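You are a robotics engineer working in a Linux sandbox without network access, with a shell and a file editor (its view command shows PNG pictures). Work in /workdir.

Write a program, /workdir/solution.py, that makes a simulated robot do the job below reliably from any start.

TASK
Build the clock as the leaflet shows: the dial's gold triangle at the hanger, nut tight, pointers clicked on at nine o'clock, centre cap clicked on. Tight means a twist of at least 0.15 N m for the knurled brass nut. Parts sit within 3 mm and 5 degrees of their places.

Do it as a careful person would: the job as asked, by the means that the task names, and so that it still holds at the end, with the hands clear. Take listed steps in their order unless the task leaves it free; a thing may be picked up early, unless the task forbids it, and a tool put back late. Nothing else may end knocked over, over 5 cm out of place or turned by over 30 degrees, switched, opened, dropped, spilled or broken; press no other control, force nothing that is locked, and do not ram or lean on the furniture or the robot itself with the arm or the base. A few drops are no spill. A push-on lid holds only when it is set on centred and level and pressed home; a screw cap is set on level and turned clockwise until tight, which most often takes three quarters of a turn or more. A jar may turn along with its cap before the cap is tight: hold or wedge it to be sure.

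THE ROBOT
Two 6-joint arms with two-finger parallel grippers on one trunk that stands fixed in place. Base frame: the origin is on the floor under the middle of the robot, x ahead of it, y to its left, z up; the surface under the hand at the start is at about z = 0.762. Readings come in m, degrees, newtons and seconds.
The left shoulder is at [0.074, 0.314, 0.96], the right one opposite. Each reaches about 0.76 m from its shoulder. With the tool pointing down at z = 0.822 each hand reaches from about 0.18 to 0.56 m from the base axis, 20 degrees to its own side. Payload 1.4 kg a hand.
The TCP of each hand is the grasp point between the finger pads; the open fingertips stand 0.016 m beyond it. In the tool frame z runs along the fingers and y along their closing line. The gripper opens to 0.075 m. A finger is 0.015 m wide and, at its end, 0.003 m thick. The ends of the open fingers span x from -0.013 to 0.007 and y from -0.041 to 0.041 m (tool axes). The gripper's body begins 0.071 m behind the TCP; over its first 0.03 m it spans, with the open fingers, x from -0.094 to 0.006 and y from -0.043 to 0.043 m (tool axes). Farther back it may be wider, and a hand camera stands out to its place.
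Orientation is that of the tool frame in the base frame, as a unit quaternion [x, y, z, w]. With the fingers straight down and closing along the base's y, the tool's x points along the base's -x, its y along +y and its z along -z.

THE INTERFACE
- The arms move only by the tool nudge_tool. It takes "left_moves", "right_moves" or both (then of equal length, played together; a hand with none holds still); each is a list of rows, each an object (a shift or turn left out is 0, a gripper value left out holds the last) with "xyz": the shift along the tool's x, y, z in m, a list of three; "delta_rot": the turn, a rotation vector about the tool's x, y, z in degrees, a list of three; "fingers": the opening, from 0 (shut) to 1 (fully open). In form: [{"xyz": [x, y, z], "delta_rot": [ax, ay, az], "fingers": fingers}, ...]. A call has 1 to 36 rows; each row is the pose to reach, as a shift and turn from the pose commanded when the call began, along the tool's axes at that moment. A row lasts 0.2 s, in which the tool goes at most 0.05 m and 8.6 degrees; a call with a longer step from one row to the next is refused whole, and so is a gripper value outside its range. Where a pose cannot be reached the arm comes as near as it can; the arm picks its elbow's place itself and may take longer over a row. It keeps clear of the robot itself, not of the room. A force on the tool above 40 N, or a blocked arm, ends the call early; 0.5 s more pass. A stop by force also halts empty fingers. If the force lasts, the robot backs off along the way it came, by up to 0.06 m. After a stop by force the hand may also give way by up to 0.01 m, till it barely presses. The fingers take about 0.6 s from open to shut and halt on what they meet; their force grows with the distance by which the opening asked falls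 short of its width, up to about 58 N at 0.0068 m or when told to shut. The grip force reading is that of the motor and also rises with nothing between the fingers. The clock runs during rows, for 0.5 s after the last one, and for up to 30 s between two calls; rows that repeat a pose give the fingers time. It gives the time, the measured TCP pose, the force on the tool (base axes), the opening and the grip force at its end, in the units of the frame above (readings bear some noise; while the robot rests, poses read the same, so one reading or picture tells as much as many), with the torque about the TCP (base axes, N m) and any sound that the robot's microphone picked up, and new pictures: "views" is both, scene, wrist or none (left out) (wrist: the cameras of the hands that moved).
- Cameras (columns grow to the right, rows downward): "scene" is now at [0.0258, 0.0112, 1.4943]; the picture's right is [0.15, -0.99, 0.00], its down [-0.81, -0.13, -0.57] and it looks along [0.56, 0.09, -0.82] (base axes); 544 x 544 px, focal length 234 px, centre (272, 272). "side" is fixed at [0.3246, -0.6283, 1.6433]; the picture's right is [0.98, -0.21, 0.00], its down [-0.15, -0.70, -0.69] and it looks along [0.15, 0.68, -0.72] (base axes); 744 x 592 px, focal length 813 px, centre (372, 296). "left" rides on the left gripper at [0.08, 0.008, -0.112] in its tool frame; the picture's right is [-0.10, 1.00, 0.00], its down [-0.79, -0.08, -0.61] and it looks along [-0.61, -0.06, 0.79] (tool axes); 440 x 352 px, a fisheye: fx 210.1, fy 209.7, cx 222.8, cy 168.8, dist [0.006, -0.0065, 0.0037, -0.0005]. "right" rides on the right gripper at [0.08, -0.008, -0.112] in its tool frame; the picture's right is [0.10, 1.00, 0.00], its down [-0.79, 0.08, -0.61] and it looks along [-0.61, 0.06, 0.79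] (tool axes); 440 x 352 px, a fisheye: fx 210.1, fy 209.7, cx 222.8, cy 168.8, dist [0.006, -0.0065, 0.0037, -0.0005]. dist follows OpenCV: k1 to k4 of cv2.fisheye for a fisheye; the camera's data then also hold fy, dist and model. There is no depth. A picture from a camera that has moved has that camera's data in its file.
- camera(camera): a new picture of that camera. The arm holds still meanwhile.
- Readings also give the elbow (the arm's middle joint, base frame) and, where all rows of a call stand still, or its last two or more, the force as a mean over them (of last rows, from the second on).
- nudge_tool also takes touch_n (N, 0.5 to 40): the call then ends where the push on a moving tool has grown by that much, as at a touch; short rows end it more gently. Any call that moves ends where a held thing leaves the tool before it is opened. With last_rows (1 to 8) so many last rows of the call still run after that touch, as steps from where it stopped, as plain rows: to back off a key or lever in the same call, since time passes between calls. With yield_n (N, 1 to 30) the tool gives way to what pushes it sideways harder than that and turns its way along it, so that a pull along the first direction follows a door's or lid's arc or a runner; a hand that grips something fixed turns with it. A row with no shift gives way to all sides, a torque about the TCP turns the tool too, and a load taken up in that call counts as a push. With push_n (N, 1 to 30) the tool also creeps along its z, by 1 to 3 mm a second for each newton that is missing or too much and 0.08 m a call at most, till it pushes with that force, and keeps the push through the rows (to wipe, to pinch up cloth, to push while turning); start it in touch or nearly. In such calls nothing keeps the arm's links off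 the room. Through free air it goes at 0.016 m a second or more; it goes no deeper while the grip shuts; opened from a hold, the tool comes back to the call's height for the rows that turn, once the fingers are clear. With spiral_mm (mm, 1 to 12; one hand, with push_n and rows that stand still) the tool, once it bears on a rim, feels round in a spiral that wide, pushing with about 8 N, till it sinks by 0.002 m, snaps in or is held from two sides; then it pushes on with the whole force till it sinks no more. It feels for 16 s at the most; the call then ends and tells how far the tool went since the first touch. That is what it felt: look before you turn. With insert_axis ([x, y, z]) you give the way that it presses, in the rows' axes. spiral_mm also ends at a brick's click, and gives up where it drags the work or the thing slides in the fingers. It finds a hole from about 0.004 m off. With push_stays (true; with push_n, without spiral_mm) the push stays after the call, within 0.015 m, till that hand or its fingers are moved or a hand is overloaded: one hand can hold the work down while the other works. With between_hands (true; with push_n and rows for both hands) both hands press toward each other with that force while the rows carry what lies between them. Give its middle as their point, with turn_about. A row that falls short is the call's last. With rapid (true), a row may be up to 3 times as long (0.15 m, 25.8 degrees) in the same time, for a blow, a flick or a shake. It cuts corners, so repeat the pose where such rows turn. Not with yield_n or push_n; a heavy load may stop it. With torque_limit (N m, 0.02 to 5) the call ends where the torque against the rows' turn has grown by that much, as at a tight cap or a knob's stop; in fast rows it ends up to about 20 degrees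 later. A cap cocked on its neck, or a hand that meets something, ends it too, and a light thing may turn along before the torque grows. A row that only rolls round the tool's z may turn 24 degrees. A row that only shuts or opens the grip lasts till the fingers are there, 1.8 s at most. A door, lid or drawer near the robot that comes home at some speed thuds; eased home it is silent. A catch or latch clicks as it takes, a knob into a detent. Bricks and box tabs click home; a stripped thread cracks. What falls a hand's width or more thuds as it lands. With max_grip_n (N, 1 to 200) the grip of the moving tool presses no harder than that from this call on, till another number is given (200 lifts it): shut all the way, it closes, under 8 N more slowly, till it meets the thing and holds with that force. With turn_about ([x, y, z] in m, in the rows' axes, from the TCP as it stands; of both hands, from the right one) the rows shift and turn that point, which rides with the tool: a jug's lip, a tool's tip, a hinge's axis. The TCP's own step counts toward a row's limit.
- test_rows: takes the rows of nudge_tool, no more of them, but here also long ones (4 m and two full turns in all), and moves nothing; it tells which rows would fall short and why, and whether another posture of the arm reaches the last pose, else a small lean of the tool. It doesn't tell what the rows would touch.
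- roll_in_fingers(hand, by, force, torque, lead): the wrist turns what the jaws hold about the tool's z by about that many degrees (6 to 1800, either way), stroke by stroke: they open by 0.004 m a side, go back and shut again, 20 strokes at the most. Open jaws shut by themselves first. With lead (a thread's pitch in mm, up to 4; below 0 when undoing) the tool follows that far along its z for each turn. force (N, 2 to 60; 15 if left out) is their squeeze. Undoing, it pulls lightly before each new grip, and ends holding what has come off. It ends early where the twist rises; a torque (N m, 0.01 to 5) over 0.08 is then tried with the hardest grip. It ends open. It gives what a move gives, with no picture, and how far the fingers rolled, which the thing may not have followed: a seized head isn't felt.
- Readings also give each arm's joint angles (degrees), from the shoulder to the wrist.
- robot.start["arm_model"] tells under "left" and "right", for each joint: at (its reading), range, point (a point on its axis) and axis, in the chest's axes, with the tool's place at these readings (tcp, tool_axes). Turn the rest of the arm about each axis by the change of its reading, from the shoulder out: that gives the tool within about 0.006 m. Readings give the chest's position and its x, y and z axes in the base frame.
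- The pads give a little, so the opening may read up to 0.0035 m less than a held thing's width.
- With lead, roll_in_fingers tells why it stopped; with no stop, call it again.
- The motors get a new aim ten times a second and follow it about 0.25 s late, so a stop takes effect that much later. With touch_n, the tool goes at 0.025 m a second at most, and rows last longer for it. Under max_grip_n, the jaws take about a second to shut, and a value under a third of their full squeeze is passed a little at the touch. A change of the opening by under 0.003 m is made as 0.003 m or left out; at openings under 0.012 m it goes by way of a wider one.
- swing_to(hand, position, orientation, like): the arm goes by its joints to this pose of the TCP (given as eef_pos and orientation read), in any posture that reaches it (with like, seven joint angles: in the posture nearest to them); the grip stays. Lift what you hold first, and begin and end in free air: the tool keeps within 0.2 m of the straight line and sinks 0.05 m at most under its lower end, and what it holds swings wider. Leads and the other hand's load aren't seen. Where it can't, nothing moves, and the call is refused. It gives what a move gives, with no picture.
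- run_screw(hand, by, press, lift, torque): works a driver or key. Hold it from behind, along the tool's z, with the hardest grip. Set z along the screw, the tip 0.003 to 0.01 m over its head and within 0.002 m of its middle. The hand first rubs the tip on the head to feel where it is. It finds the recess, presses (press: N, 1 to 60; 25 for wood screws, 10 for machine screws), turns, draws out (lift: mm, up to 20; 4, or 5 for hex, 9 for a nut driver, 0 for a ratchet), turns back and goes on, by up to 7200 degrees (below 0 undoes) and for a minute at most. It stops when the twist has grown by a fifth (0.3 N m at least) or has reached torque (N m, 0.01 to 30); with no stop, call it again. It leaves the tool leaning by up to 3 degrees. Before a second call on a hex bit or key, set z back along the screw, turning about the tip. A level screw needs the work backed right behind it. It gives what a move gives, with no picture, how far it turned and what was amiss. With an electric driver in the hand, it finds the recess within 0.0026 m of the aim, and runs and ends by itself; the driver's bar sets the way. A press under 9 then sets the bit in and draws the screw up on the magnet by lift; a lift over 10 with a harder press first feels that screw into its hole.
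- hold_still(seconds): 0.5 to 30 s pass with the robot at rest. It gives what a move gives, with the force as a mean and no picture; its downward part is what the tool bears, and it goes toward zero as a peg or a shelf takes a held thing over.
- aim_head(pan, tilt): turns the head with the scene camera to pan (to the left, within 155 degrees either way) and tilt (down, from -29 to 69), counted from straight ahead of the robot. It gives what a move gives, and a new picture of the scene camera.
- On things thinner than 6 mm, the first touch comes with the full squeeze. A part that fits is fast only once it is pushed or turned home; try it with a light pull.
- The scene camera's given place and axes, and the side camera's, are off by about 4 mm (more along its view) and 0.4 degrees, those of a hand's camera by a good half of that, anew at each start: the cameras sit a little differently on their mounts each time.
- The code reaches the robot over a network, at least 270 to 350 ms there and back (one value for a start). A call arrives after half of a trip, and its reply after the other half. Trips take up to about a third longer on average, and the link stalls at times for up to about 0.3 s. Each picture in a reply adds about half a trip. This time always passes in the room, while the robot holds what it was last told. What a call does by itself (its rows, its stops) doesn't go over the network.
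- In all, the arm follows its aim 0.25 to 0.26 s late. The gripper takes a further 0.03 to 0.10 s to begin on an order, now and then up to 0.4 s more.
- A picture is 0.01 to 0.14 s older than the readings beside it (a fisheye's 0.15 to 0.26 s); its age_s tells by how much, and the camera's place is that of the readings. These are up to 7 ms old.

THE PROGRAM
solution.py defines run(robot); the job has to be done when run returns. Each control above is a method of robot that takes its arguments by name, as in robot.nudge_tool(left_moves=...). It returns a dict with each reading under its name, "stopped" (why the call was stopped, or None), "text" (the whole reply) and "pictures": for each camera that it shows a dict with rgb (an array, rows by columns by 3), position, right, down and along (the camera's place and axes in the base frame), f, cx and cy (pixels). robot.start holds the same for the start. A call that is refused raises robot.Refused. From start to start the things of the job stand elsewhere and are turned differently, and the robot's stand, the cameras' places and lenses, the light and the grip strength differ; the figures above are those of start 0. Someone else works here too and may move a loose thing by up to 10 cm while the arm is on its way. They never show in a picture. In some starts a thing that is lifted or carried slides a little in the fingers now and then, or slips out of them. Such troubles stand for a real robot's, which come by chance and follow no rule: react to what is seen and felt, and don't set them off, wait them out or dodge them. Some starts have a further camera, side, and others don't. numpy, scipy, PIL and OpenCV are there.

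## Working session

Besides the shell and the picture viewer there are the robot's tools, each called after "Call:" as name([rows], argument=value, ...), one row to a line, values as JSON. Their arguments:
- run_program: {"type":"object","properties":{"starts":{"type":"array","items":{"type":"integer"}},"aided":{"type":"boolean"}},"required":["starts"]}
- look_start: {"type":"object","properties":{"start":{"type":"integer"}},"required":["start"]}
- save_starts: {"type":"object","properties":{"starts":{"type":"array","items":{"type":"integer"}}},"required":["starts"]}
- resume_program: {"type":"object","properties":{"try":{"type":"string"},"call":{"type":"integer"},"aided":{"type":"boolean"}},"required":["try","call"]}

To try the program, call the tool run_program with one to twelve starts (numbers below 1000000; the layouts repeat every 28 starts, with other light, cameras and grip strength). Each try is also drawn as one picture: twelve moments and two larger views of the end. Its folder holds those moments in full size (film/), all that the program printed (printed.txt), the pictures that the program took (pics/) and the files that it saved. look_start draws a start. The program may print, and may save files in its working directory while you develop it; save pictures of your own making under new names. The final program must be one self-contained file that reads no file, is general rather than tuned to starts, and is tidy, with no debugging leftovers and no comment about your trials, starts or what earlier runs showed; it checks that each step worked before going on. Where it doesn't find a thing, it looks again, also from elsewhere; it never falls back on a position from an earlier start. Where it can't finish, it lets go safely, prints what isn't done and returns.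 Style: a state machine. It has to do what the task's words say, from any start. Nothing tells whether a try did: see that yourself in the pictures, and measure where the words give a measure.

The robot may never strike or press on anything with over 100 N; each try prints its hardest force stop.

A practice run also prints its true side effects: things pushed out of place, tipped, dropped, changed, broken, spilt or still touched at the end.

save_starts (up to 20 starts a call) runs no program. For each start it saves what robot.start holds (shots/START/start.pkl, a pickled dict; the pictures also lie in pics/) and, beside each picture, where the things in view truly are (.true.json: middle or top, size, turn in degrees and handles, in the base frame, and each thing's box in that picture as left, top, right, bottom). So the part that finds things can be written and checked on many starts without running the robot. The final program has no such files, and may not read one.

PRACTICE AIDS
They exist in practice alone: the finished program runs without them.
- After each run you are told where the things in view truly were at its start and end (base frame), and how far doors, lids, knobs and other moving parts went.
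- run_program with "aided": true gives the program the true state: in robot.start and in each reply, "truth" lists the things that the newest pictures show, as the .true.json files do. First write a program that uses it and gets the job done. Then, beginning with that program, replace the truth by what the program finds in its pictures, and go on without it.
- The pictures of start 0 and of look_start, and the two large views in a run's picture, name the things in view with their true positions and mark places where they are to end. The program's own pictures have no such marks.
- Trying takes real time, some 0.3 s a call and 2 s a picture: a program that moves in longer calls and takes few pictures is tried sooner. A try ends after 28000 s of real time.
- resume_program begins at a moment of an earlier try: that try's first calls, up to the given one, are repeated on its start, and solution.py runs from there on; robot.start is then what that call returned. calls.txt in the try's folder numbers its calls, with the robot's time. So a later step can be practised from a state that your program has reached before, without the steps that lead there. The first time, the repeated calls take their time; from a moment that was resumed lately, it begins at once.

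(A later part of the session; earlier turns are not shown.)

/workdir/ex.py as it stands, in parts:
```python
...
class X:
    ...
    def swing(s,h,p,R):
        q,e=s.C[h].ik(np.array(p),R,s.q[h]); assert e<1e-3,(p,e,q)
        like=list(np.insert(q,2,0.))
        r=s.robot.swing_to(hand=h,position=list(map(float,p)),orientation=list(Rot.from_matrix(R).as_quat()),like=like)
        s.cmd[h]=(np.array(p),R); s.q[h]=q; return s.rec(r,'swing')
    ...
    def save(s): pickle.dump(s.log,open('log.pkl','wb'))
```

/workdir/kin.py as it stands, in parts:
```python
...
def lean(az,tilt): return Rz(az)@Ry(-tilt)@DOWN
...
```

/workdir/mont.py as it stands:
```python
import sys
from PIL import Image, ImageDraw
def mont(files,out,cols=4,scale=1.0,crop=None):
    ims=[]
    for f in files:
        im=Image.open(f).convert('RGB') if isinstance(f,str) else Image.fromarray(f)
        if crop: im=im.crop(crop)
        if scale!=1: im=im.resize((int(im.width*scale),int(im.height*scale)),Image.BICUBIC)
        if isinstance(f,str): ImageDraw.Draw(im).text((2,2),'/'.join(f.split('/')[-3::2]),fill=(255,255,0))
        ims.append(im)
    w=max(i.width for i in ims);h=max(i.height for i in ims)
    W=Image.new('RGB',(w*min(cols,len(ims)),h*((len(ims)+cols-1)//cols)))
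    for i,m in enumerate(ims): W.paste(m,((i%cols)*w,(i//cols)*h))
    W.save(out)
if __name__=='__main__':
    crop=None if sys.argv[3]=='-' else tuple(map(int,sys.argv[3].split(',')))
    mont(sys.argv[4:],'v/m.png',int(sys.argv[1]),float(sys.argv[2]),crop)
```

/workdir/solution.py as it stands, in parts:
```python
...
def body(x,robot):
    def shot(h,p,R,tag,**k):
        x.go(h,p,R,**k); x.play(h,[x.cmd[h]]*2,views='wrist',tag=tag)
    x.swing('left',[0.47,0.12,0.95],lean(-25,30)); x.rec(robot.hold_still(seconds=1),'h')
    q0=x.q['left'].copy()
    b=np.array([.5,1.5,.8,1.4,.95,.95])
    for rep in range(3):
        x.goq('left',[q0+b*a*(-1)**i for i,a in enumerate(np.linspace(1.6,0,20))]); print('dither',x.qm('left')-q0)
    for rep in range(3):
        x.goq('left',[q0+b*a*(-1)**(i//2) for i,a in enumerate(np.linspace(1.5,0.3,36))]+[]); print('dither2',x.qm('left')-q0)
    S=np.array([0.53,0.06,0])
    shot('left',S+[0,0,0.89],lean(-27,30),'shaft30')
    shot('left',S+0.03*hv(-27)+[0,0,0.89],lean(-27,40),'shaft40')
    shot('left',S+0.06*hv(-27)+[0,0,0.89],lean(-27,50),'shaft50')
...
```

Call:
run_program(starts=[13], aided=true)

```text
start 13: the program crashed; ended at 4 s after 3 calls; force stops 0; side effects: none; picture: runs/006_start13/film.png
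truly, at the start (base frame, m): black rubber spacer middle [0.565, 0.218, 0.759], turned -96.0 degrees; poured clock dial middle [0.538, 0.351, 0.797], turned -26.0 degrees; brass washer middle [0.471, 0.228, 0.758], turned -96.0 degrees; knurled brass nut middle [0.604, -0.154, 0.761], turned -95.0 degrees; short hour pointer middle [0.593, -0.277, 0.76], turned -95.0 degrees; long minute pointer middle [0.506, -0.251, 0.76], turned -95.0 degrees; brass centre cap middle [0.509, -0.146, 0.762], turned -95.0 degrees; gold bottle lid middle [0.293, -0.601, 0.778], turned to 0.0 degrees (shut 0.0, open 150.0); gold bottle cap middle [0.293, -0.611, 0.778], turned 2.0 degrees; berry bottle lid middle [0.193, -0.605, 0.778], turned to 0.0 degrees (shut 0.0, open 150.0); berry bottle cap middle [0.194, -0.615, 0.778], turned 6.0 degrees; copper jar cap middle [0.14, -0.614, 0.787], turned 2.0 degrees; gold paint bottle middle [0.295, -0.655, 0.778], turned 2.0 degrees; berry paint bottle middle [0.199, -0.658, 0.778], turned 6.0 degrees; clock movement middle [0.565, 0.06, 0.831], turned -90.0 degrees; violet bottle lid middle [0.089, -0.605, 0.778], turned to 0.0 degrees (shut 0.0, open 150.0)
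truly, at the end (base frame, m): black rubber spacer middle [0.565, 0.218, 0.759], turned -96.0 degrees; poured clock dial middle [0.538, 0.351, 0.797], turned -26.0 degrees; brass washer middle [0.471, 0.228, 0.758], turned -96.0 degrees; knurled brass nut middle [0.604, -0.154, 0.761], turned -95.0 degrees; short hour pointer middle [0.593, -0.277, 0.76], turned -95.0 degrees; long minute pointer middle [0.506, -0.251, 0.76], turned -95.0 degrees; brass centre cap middle [0.509, -0.146, 0.762], turned -95.0 degrees; clock movement middle [0.565, 0.06, 0.831], turned -90.0 degrees; movement holder middle [0.53, 0.06, 0.775], turned -90.0 degrees; gold bottle lid middle [0.293, -0.601, 0.778], turned to 0.0 degrees (shut 0.0, open 150.0); gold bottle cap middle [0.293, -0.611, 0.778], turned 2.0 degrees; berry bottle lid middle [0.193, -0.605, 0.778], turned to 0.0 degrees (shut 0.0, open 150.0); berry bottle cap middle [0.194, -0.615, 0.778], turned 6.0 degrees; dial board middle [0.524, 0.313, 0.771], turned -96.0 degrees; copper jar cap middle [0.14, -0.614, 0.787], turned 2.0 degrees; gold paint bottle middle [0.295, -0.655, 0.778], turned 2.0 degrees
truly, parts that move: gold bottle lid turns from 0 (shut) to 150 (open) degrees: 0 at the start, 0 to 0 on the way, 0 at the end; berry bottle lid turns from 0 (shut) to 150 (open) degrees: 0 at the start, 0 to 0 on the way, 0 at the end; violet bottle lid turns from 0 (shut) to 150 (open) degrees: 0 at the start, 0 to 0 on the way, 0 at the end
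Traceback (most recent call last):
  File "solution.py", line 5, in run
    try: body(x,robot)
         ~~~~^^^^^^^^^
  File "solution.py", line 15, in body
    x.goq('left',[q0+b*a*(-1)**i for i,a in enumerate(np.linspace(1.6,0,20))]); print('dither',x.qm('left')-q0)
    ~~~~~^^^^^^^^^^^^^^^^^^^^^^^^^^^^^^^^^^^^^^^^^^^^^^^^^^^^^^^^^^^^^^^^^^^^^
  File "/workdir/ex.py", line 32, in goq
    def goq(s,h,qs,**k): return s.play(h,[s.C[h].fk(q) for q in qs],**k)
                                ~~~~~~^^^^^^^^^^^^^^^^^^^^^^^^^^^^^^^^^^
  File "/workdir/ex.py", line 23, in play
    r=s.robot.nudge_tool(**{h+'_moves':rows},**k)
Refused: row 2 steps farther than a row can; nothing moved
```

```bash
cd /workdir; sed -i 's/b=np.array(\[.5,1.5,.8,1.4,.95,.95\])/b=np.array([.5,1.5,-.8,-1.4,.95,.95])/' solution.py
```

```text
(no output)
```

Call:
run_program(starts=[13], aided=true)

```text
start 13: the program ran to its end; ended at 121 s after 54 calls; force stops 0; side effects: none; picture: runs/007_start13/film.png
truly, at the start (base frame, m): black rubber spacer middle [0.565, 0.218, 0.759], turned -96.0 degrees; poured clock dial middle [0.538, 0.351, 0.797], turned -26.0 degrees; brass washer middle [0.471, 0.228, 0.758], turned -96.0 degrees; knurled brass nut middle [0.604, -0.154, 0.761], turned -95.0 degrees; short hour pointer middle [0.593, -0.277, 0.76], turned -95.0 degrees; long minute pointer middle [0.506, -0.251, 0.76], turned -95.0 degrees; brass centre cap middle [0.509, -0.146, 0.762], turned -95.0 degrees; gold bottle lid middle [0.293, -0.601, 0.778], turned to 0.0 degrees (shut 0.0, open 150.0); gold bottle cap middle [0.293, -0.611, 0.778], turned 2.0 degrees; berry bottle lid middle [0.193, -0.605, 0.778], turned to 0.0 degrees (shut 0.0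, open 150.0); berry bottle cap middle [0.194, -0.615, 0.778], turned 6.0 degrees; copper jar cap middle [0.14, -0.614, 0.787], turned 2.0 degrees; gold paint bottle middle [0.295, -0.655, 0.778], turned 2.0 degrees; berry paint bottle middle [0.199, -0.658, 0.778], turned 6.0 degrees; clock movement middle [0.565, 0.06, 0.831], turned -90.0 degrees; violet bottle lid middle [0.089, -0.605, 0.778], turned to 0.0 degrees (shut 0.0, open 150.0)
truly, at the end (base frame, m): black rubber spacer middle [0.556, 0.233, 0.759], turned -92.0 degrees; poured clock dial middle [0.617, 0.394, 0.77], turned -97.0 degrees; brass washer middle [0.462, 0.237, 0.758], turned -92.0 degrees; knurled brass nut middle [0.604, -0.154, 0.761], turned -95.0 degrees; short hour pointer middle [0.593, -0.277, 0.76], turned -95.0 degrees; long minute pointer middle [0.506, -0.251, 0.76], turned -95.0 degrees; brass centre cap middle [0.509, -0.146, 0.762], turned -95.0 degrees; hands board middle [0.547, -0.224, 0.751], turned -95.0 degrees; clean stir stick middle [0.604, -0.461, 0.839], turned 171.0 degrees; stick pot middle [0.6, -0.485, 0.804], turned 0.0 degrees; clean stir stick middle [0.619, -0.501, 0.839], turned 48.0 degrees; dial board middle [0.509, 0.325, 0.771], turned -92.0 degrees; pouring medium bottle middle [0.75, -0.485, 0.852], turned 0.0 degrees; pump collar middle [0.75, -0.485, 0.938], turned 0.0 degrees; clock movement middle [0.565, 0.06, 0.831], turned -90.0 degrees; movement holder middle [0.53, 0.06, 0.775], turned -90.0 degrees
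truly, parts that move: gold bottle lid turns from 0 (shut) to 150 (open) degrees: 0 at the start, 0 to 0 on the way, 0 at the end; berry bottle lid turns from 0 (shut) to 150 (open) degrees: 0 at the start, 0 to 0 on the way, 0 at the end; violet bottle lid turns from 0 (shut) to 150 (open) degrees: 0 at the start, 0 to 0 on the way, 0 at the end
dither [ 0.29 -0.22  0.45  0.53  0.47  0.22]
dither [ 0.24 -0.04  0.24  0.42  0.46  0.15]
dither [ 0.15 -0.1   0.15  0.32  0.38  0.19]
dither2 [-0.22  0.39  0.12  0.07 -0.05 -0.03]
dither2 [-0.12  0.19  0.55 -0.05 -0.03  0.05]
dither2 [-0.01  0.11  0.26  0.16 -0.09  0.05]
```

```bash
cd /workdir; P=runs/007_start13/pics; ls $P | grep png | tr '\n' ' '; python3 mont.py 3 1.5 - $(ls $P/*_left.png | sed -n 2,10p); cp v/m.png v/a.png; python3 mont.py 3 1.5 - $(ls $P/*_right.png | sed -n 2,10p)
```

```text
000_left.png 000_right.png 000_scene.png 000_side.png 015_left.png 017_left.png 020_left.png 022_left.png 025_left.png 027_left.png 031_left.png 034_left.png 037_left.png 039_left.png 046_right.png 047_left.png 050_right.png 051_side.png 056_right.png 059_right.png 061_right.png 064_right.png 067_right.png 069_right.png 072_right.png 
```

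View /workdir/v/a.png

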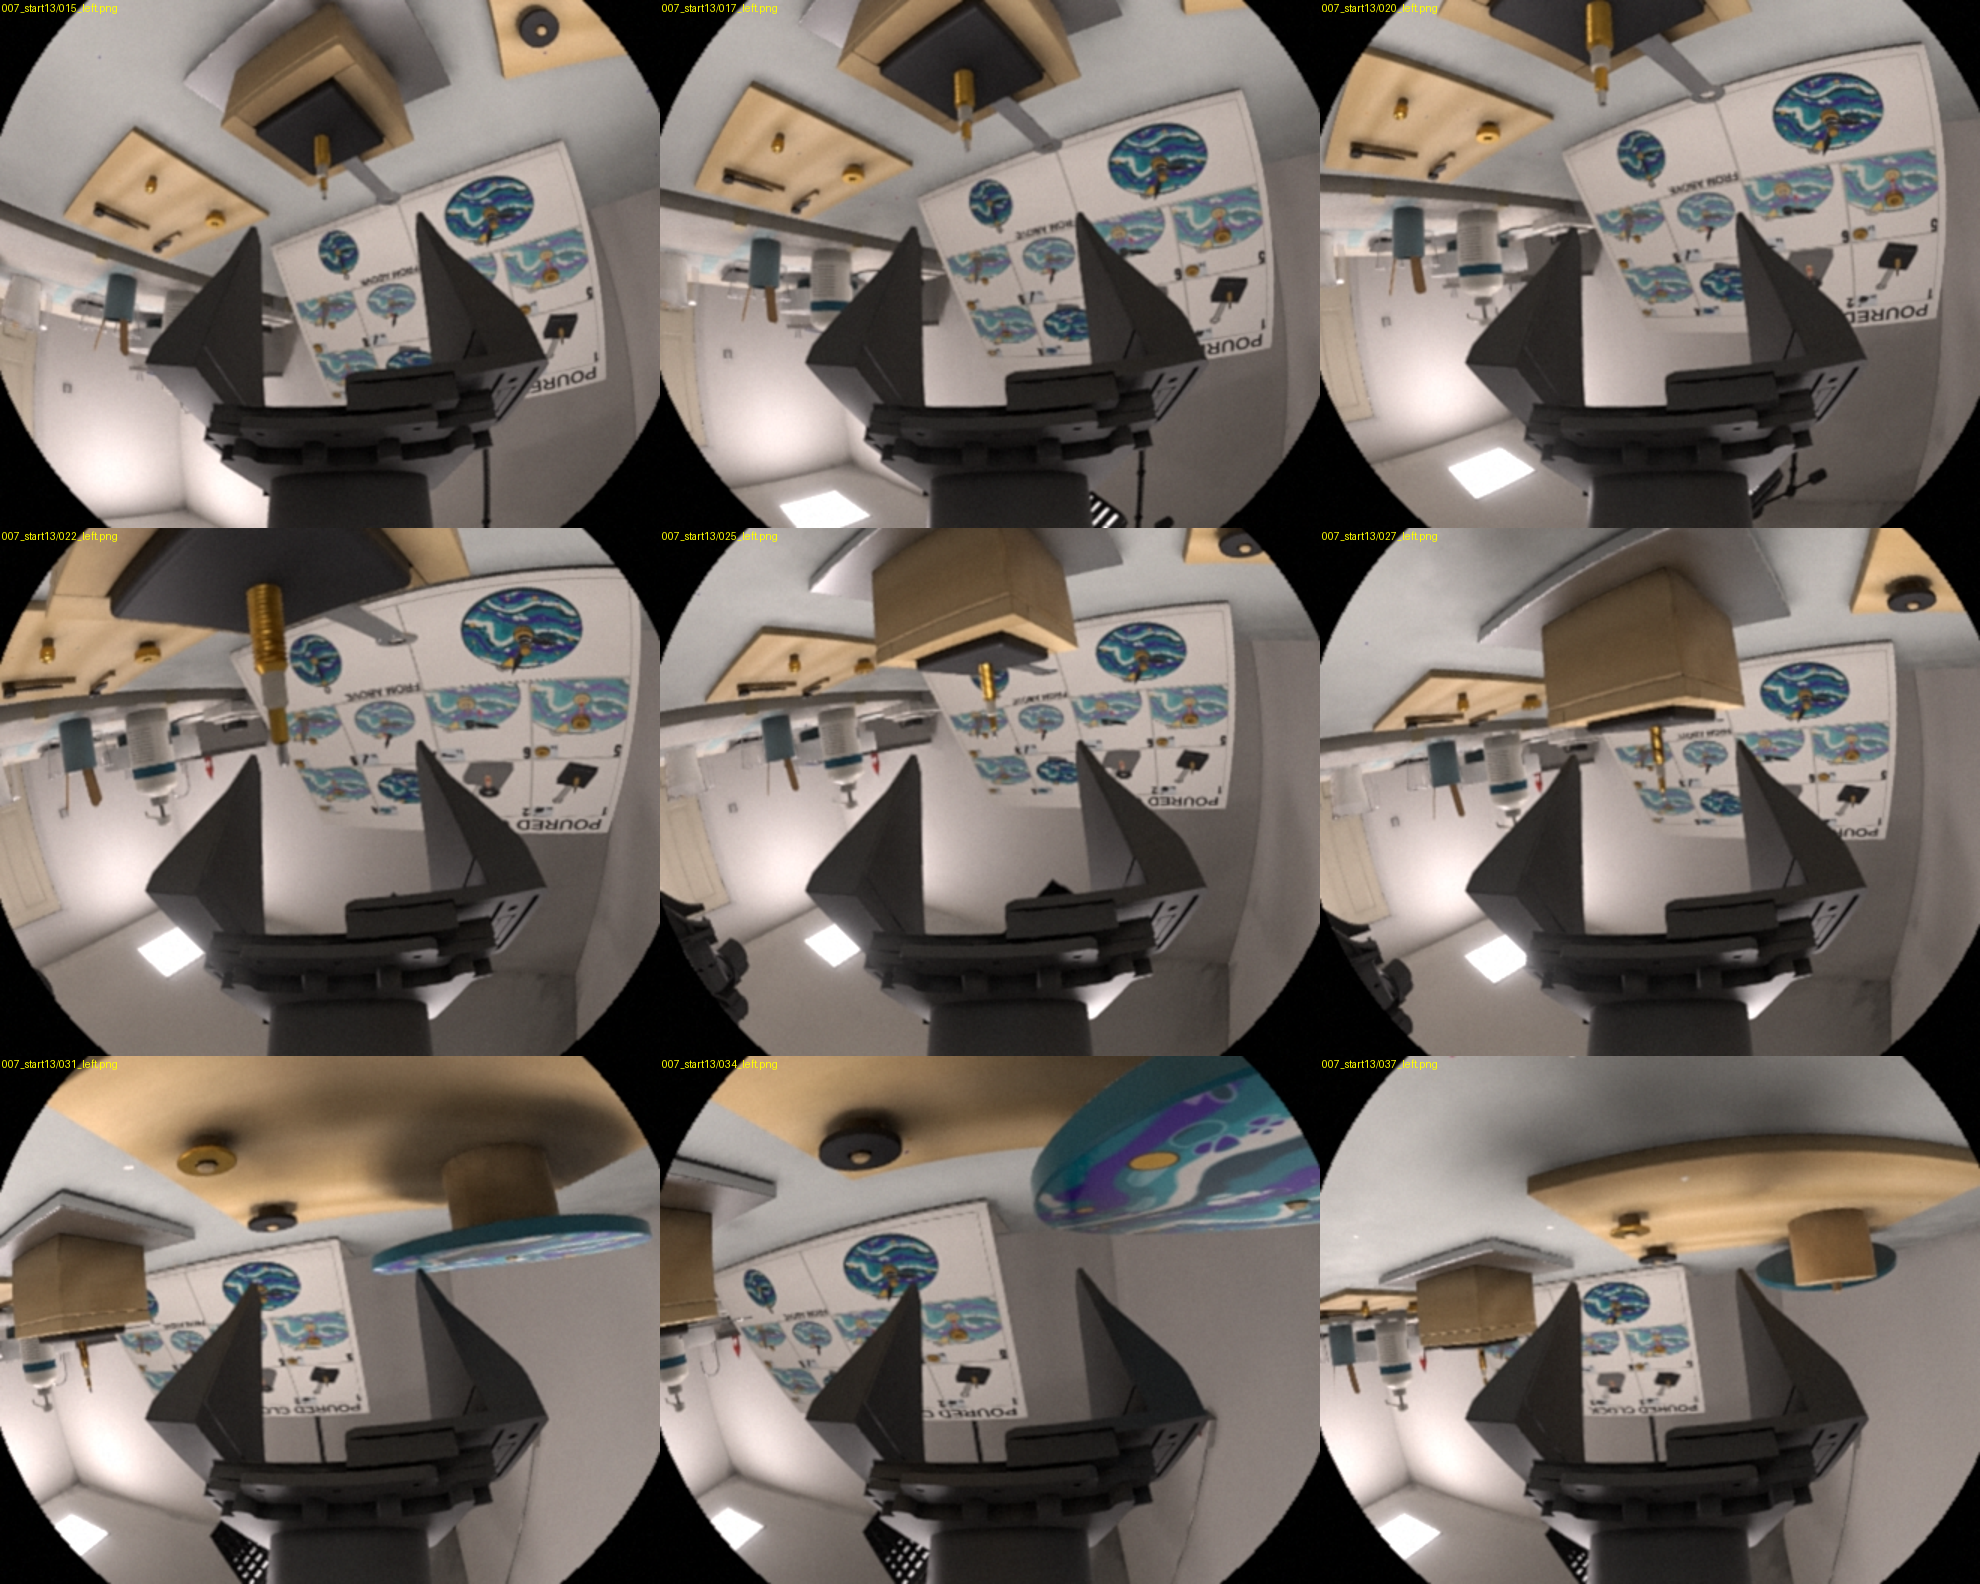

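View /workdir/v/m.png

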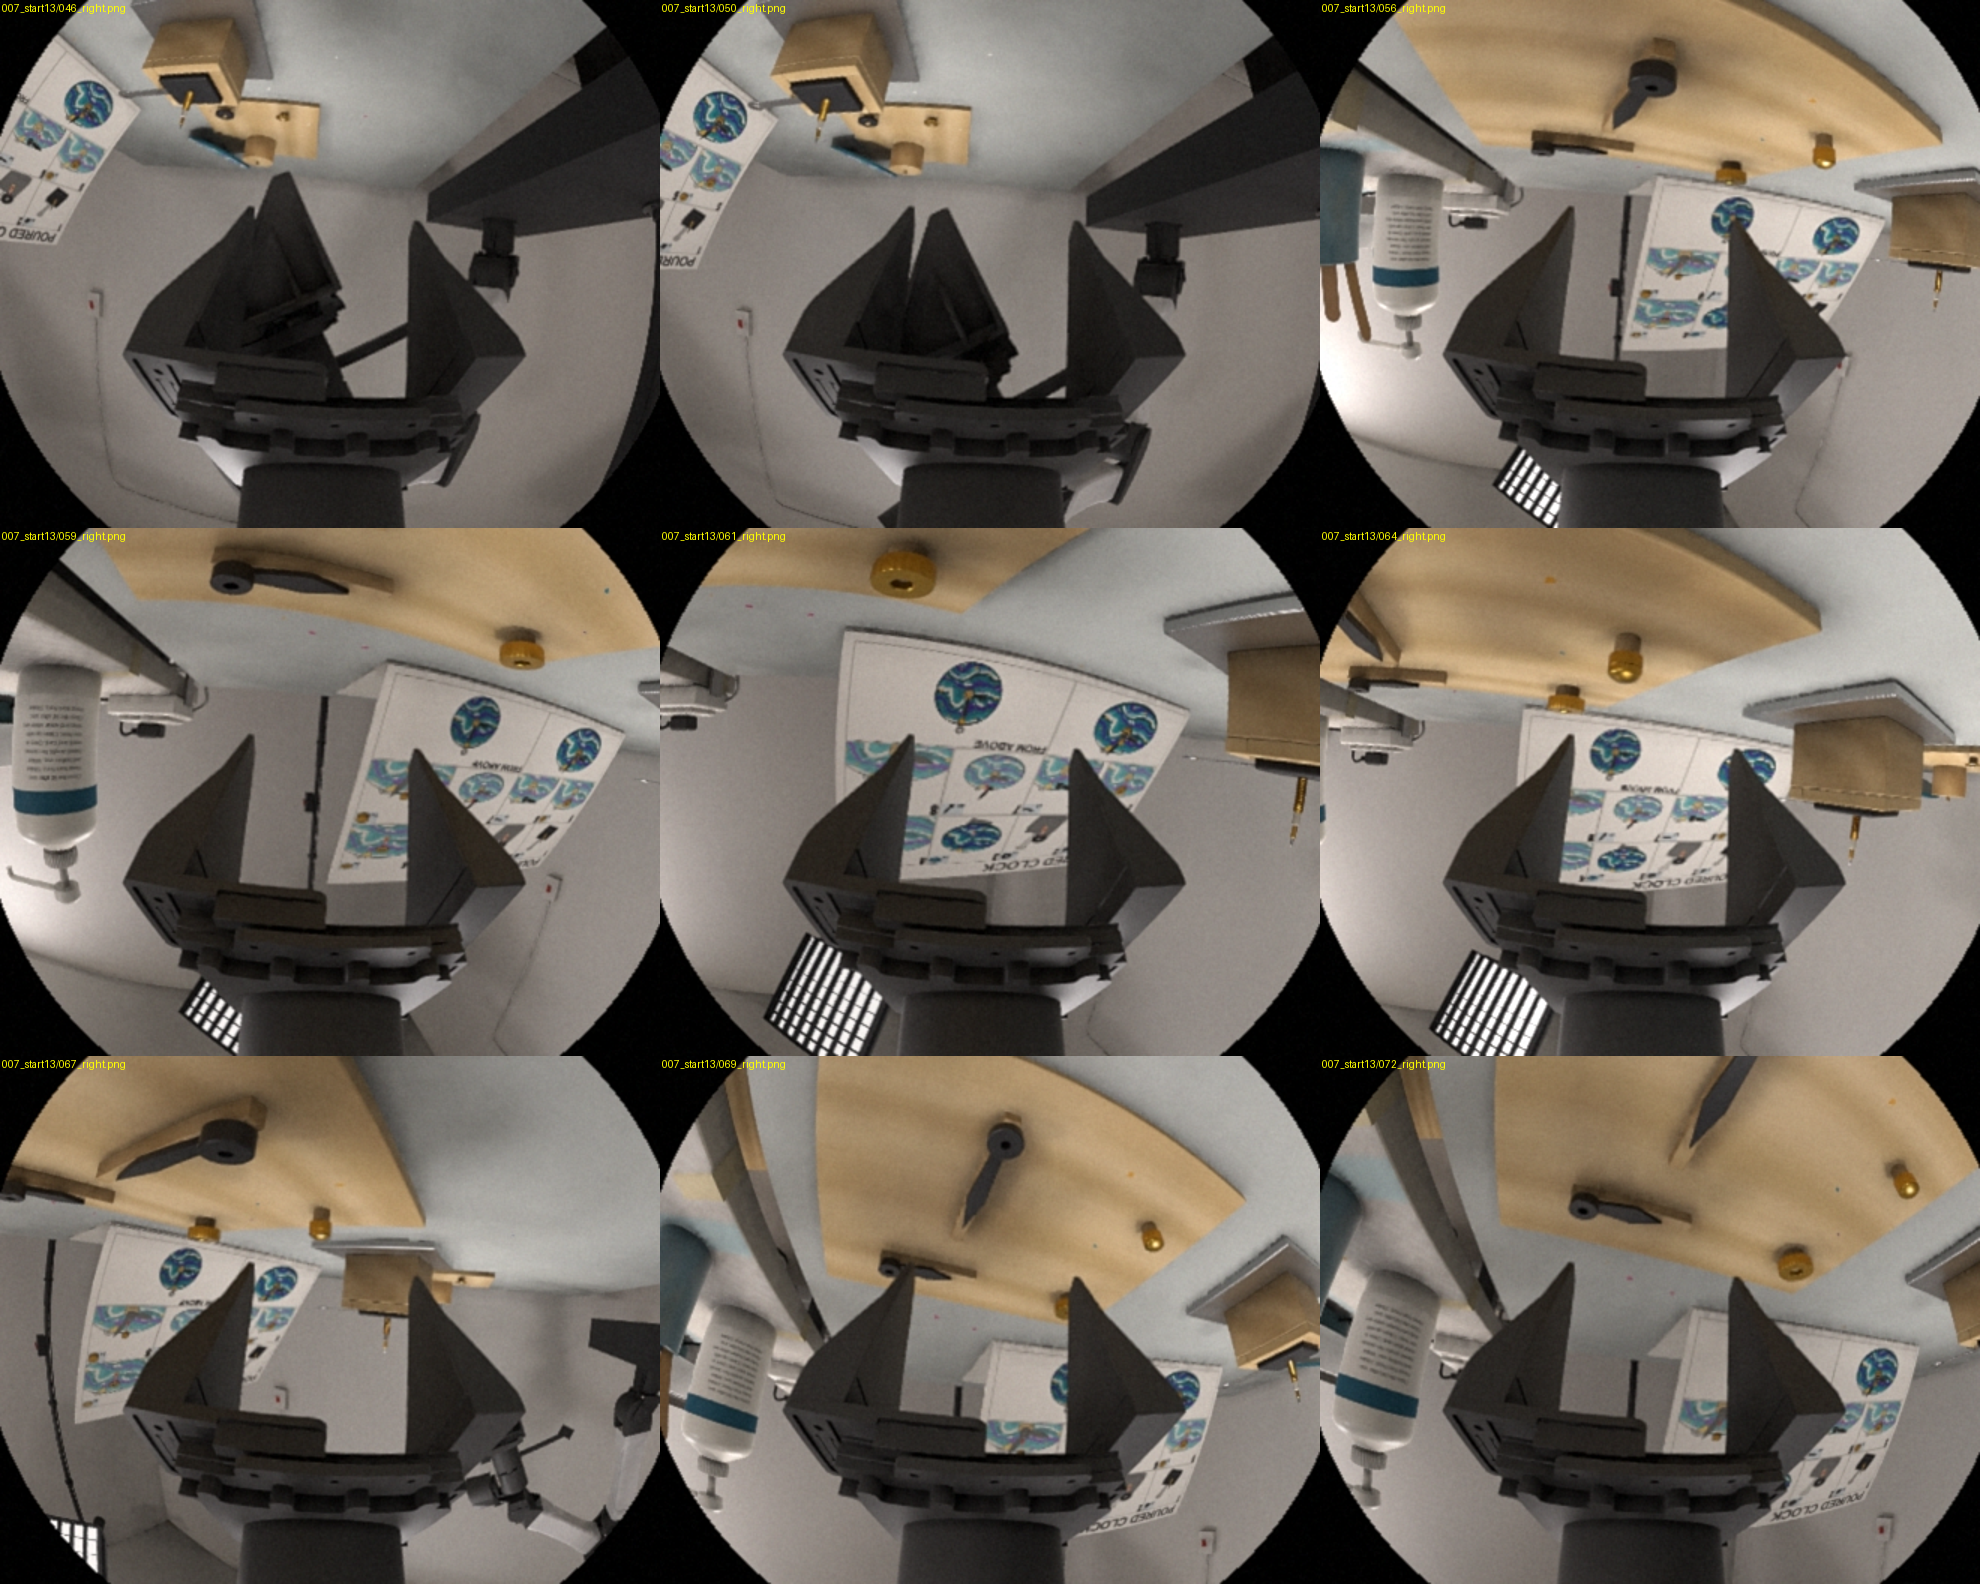

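```bash
cd /workdir; python3 -c "
from PIL import Image
P='runs/007_start13/pics/'
def c(f,box,s): 
    im=Image.open(P+f).crop(box); return im.resize((im.width*s,im.height*s),Image.BICUBIC).rotate(180)
W=Image.new('RGB',(1800,1200))
W.paste(c('022_left.png',(150,25,215,170),7),(0,0))
W.paste(c('020_left.png',(165,0,210,80),7),(460,0))
W.paste(c('067_right.png',(60,20,185,95),6),(790,0))
W.paste(c('059_right.png',(130,0,270,55),6),(790,460))
W.paste(c('061_right.png',(130,5,195,55),6),(460,800))
W.paste(c('064_right.png',(185,62,225,110),7),(860,800))
W.paste(c('031_left.png',(110,50,170,90),7),(1150,800))
W.paste(c('034_left.png',(100,35,170,85),5),(1440,0+950+0))
W.save('v/a.png')
im=Image.open(P+'051_side.png').crop((150,0,600,330)).resize((1350,990),Image.BICUBIC); im.save('v/b.png')
"
```

```text
(no output)
```

View /workdir/v/a.png

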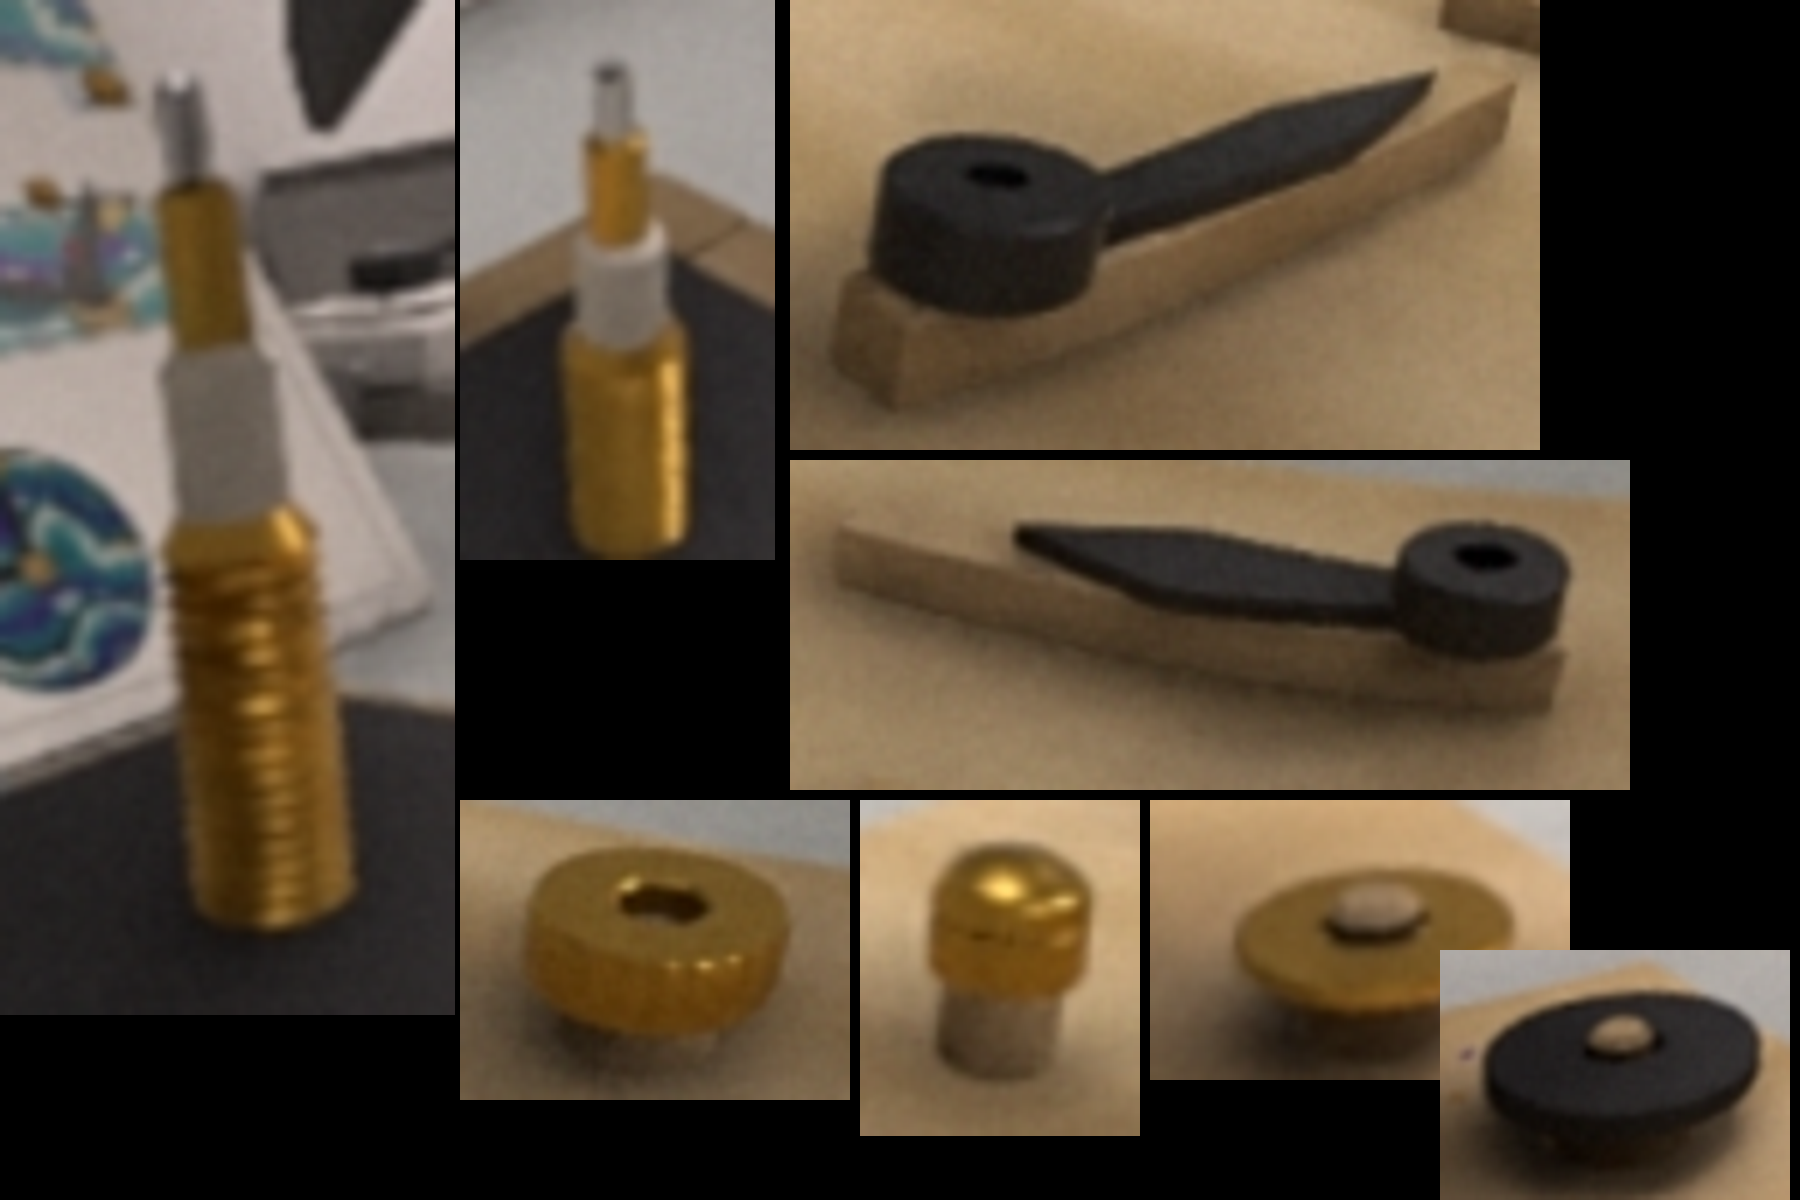

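View /workdir/v/b.png

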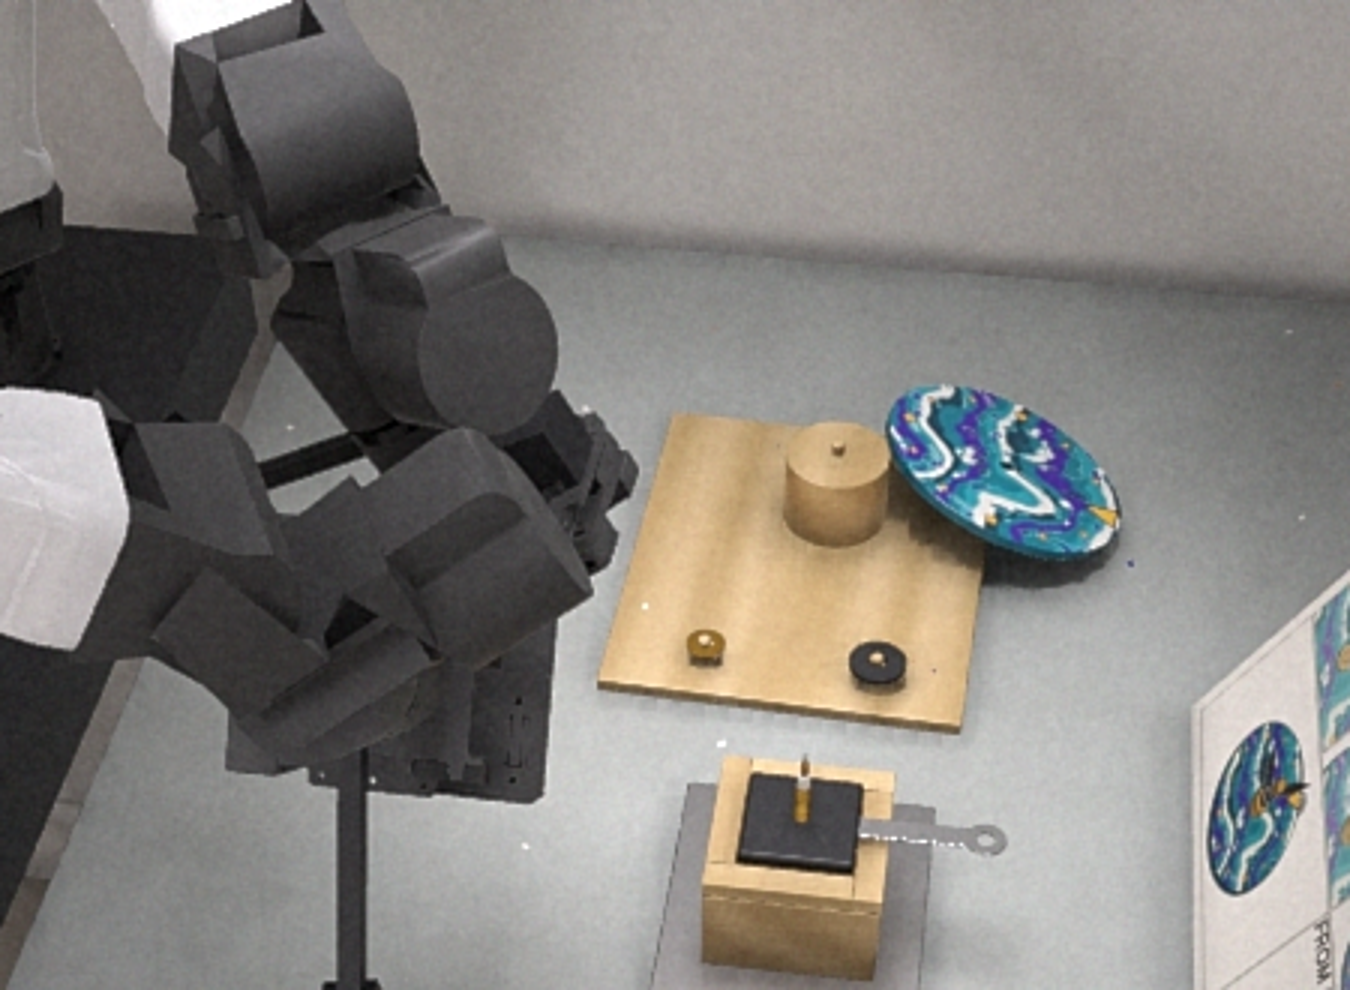

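```bash
cd /workdir
cat > vis.py <<'EOF'
import numpy as np, cv2, json
from scipy.ndimage import map_coordinates
from kin import rv2m,m2rv,Rz
def load(path):
    d=json.load(open(path.replace('.png','.json'))); d['rgb']=cv2.imread(path)[:,:,::-1].copy(); return d
class View:
    def __init__(s,pic):
        s.rgb=np.asarray(pic['rgb'],np.float32); s.f=np.array([pic['f'],pic.get('fy',pic['f'])]); s.c=np.array([pic['cx'],pic['cy']])-0.5
        s.k=pic.get('dist'); s.p=np.array(pic['position'],float)
        u,_,vt=np.linalg.svd(np.array([pic['right'],pic['down'],pic['along']]).T); s.R=u@vt
    def proj(s,X):
        if s.k is None: return X[...,:2]/X[...,2:]*s.f+s.c
        r=np.maximum(np.hypot(X[...,0],X[...,1]),1e-12); t=np.arctan2(r,X[...,2]); t2=t*t; k=s.k
        return X[...,:2]*(t*(1+t2*(k[0]+t2*(k[1]+t2*(k[2]+t2*k[3]))))/r)[...,None]*s.f+s.c
    def ray(s,uv):
        a=(np.asarray(uv,float)-s.c)/s.f
        if s.k is None:
            d=np.concatenate([a,np.ones(a.shape[:-1]+(1,))],-1); return d/np.linalg.norm(d,axis=-1,keepdims=True)
        r=np.maximum(np.hypot(a[...,0],a[...,1]),1e-12); t=r.copy(); k=s.k
        for _ in range(5): t2=t*t; t=r/(1+t2*(k[0]+t2*(k[1]+t2*(k[2]+t2*k[3]))))
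        return np.concatenate([a*(np.sin(t)/r)[...,None],np.cos(t)[...,None]],-1)
    def w2i(s,P): return s.proj((np.asarray(P)-s.p)@s.R)
    def plane(s,uv,z):
        d=s.ray(uv)@s.R.T; return s.p+d*((z-s.p[2])/d[...,2])[...,None]
    def topdown(s,x0,x1,y0,y1,z,res):
        xs=np.arange(x1,x0,-res); ys=np.arange(y1,y0,-res)
        P=np.stack(np.broadcast_arrays(xs[:,None],ys[None,:],z),-1); uv=s.w2i(P).astype(np.float32)
        return cv2.remap(s.rgb,uv[...,0],uv[...,1],cv2.INTER_CUBIC)
EOF
python3 -c "
from vis import *
from mont import mont
ims=[]
for f,z in [('runs/003_start11/../../shots/11/pics/000_side.png',0.748),('shots/13/pics/000_side.png',0.748),('shots/26/pics/000_side.png',0.81)]:
    v=View(load(f)); im=np.clip(v.topdown(0.38,0.68,-0.38,0.52,z,0.0005),0,255).astype(np.uint8).copy()
    for y in np.arange(-0.35,0.52,0.05): c=int(round((0.52-y)/0.0005)); im[:8,c]=255,0,0; cv2.putText(im,f'{y:.2f}',(c-15,20),0,0.4,(255,0,0))
    for x in np.arange(0.4,0.68,0.05): c=int(round((0.68-x)/0.0005)); im[c,:8]=255,0,0; cv2.putText(im,f'{x:.2f}',(10,c+4),0,0.4,(255,0,0))
    ims.append(im)
mont(ims,'v/a.png',1)
"
```

```text
(no output)
```

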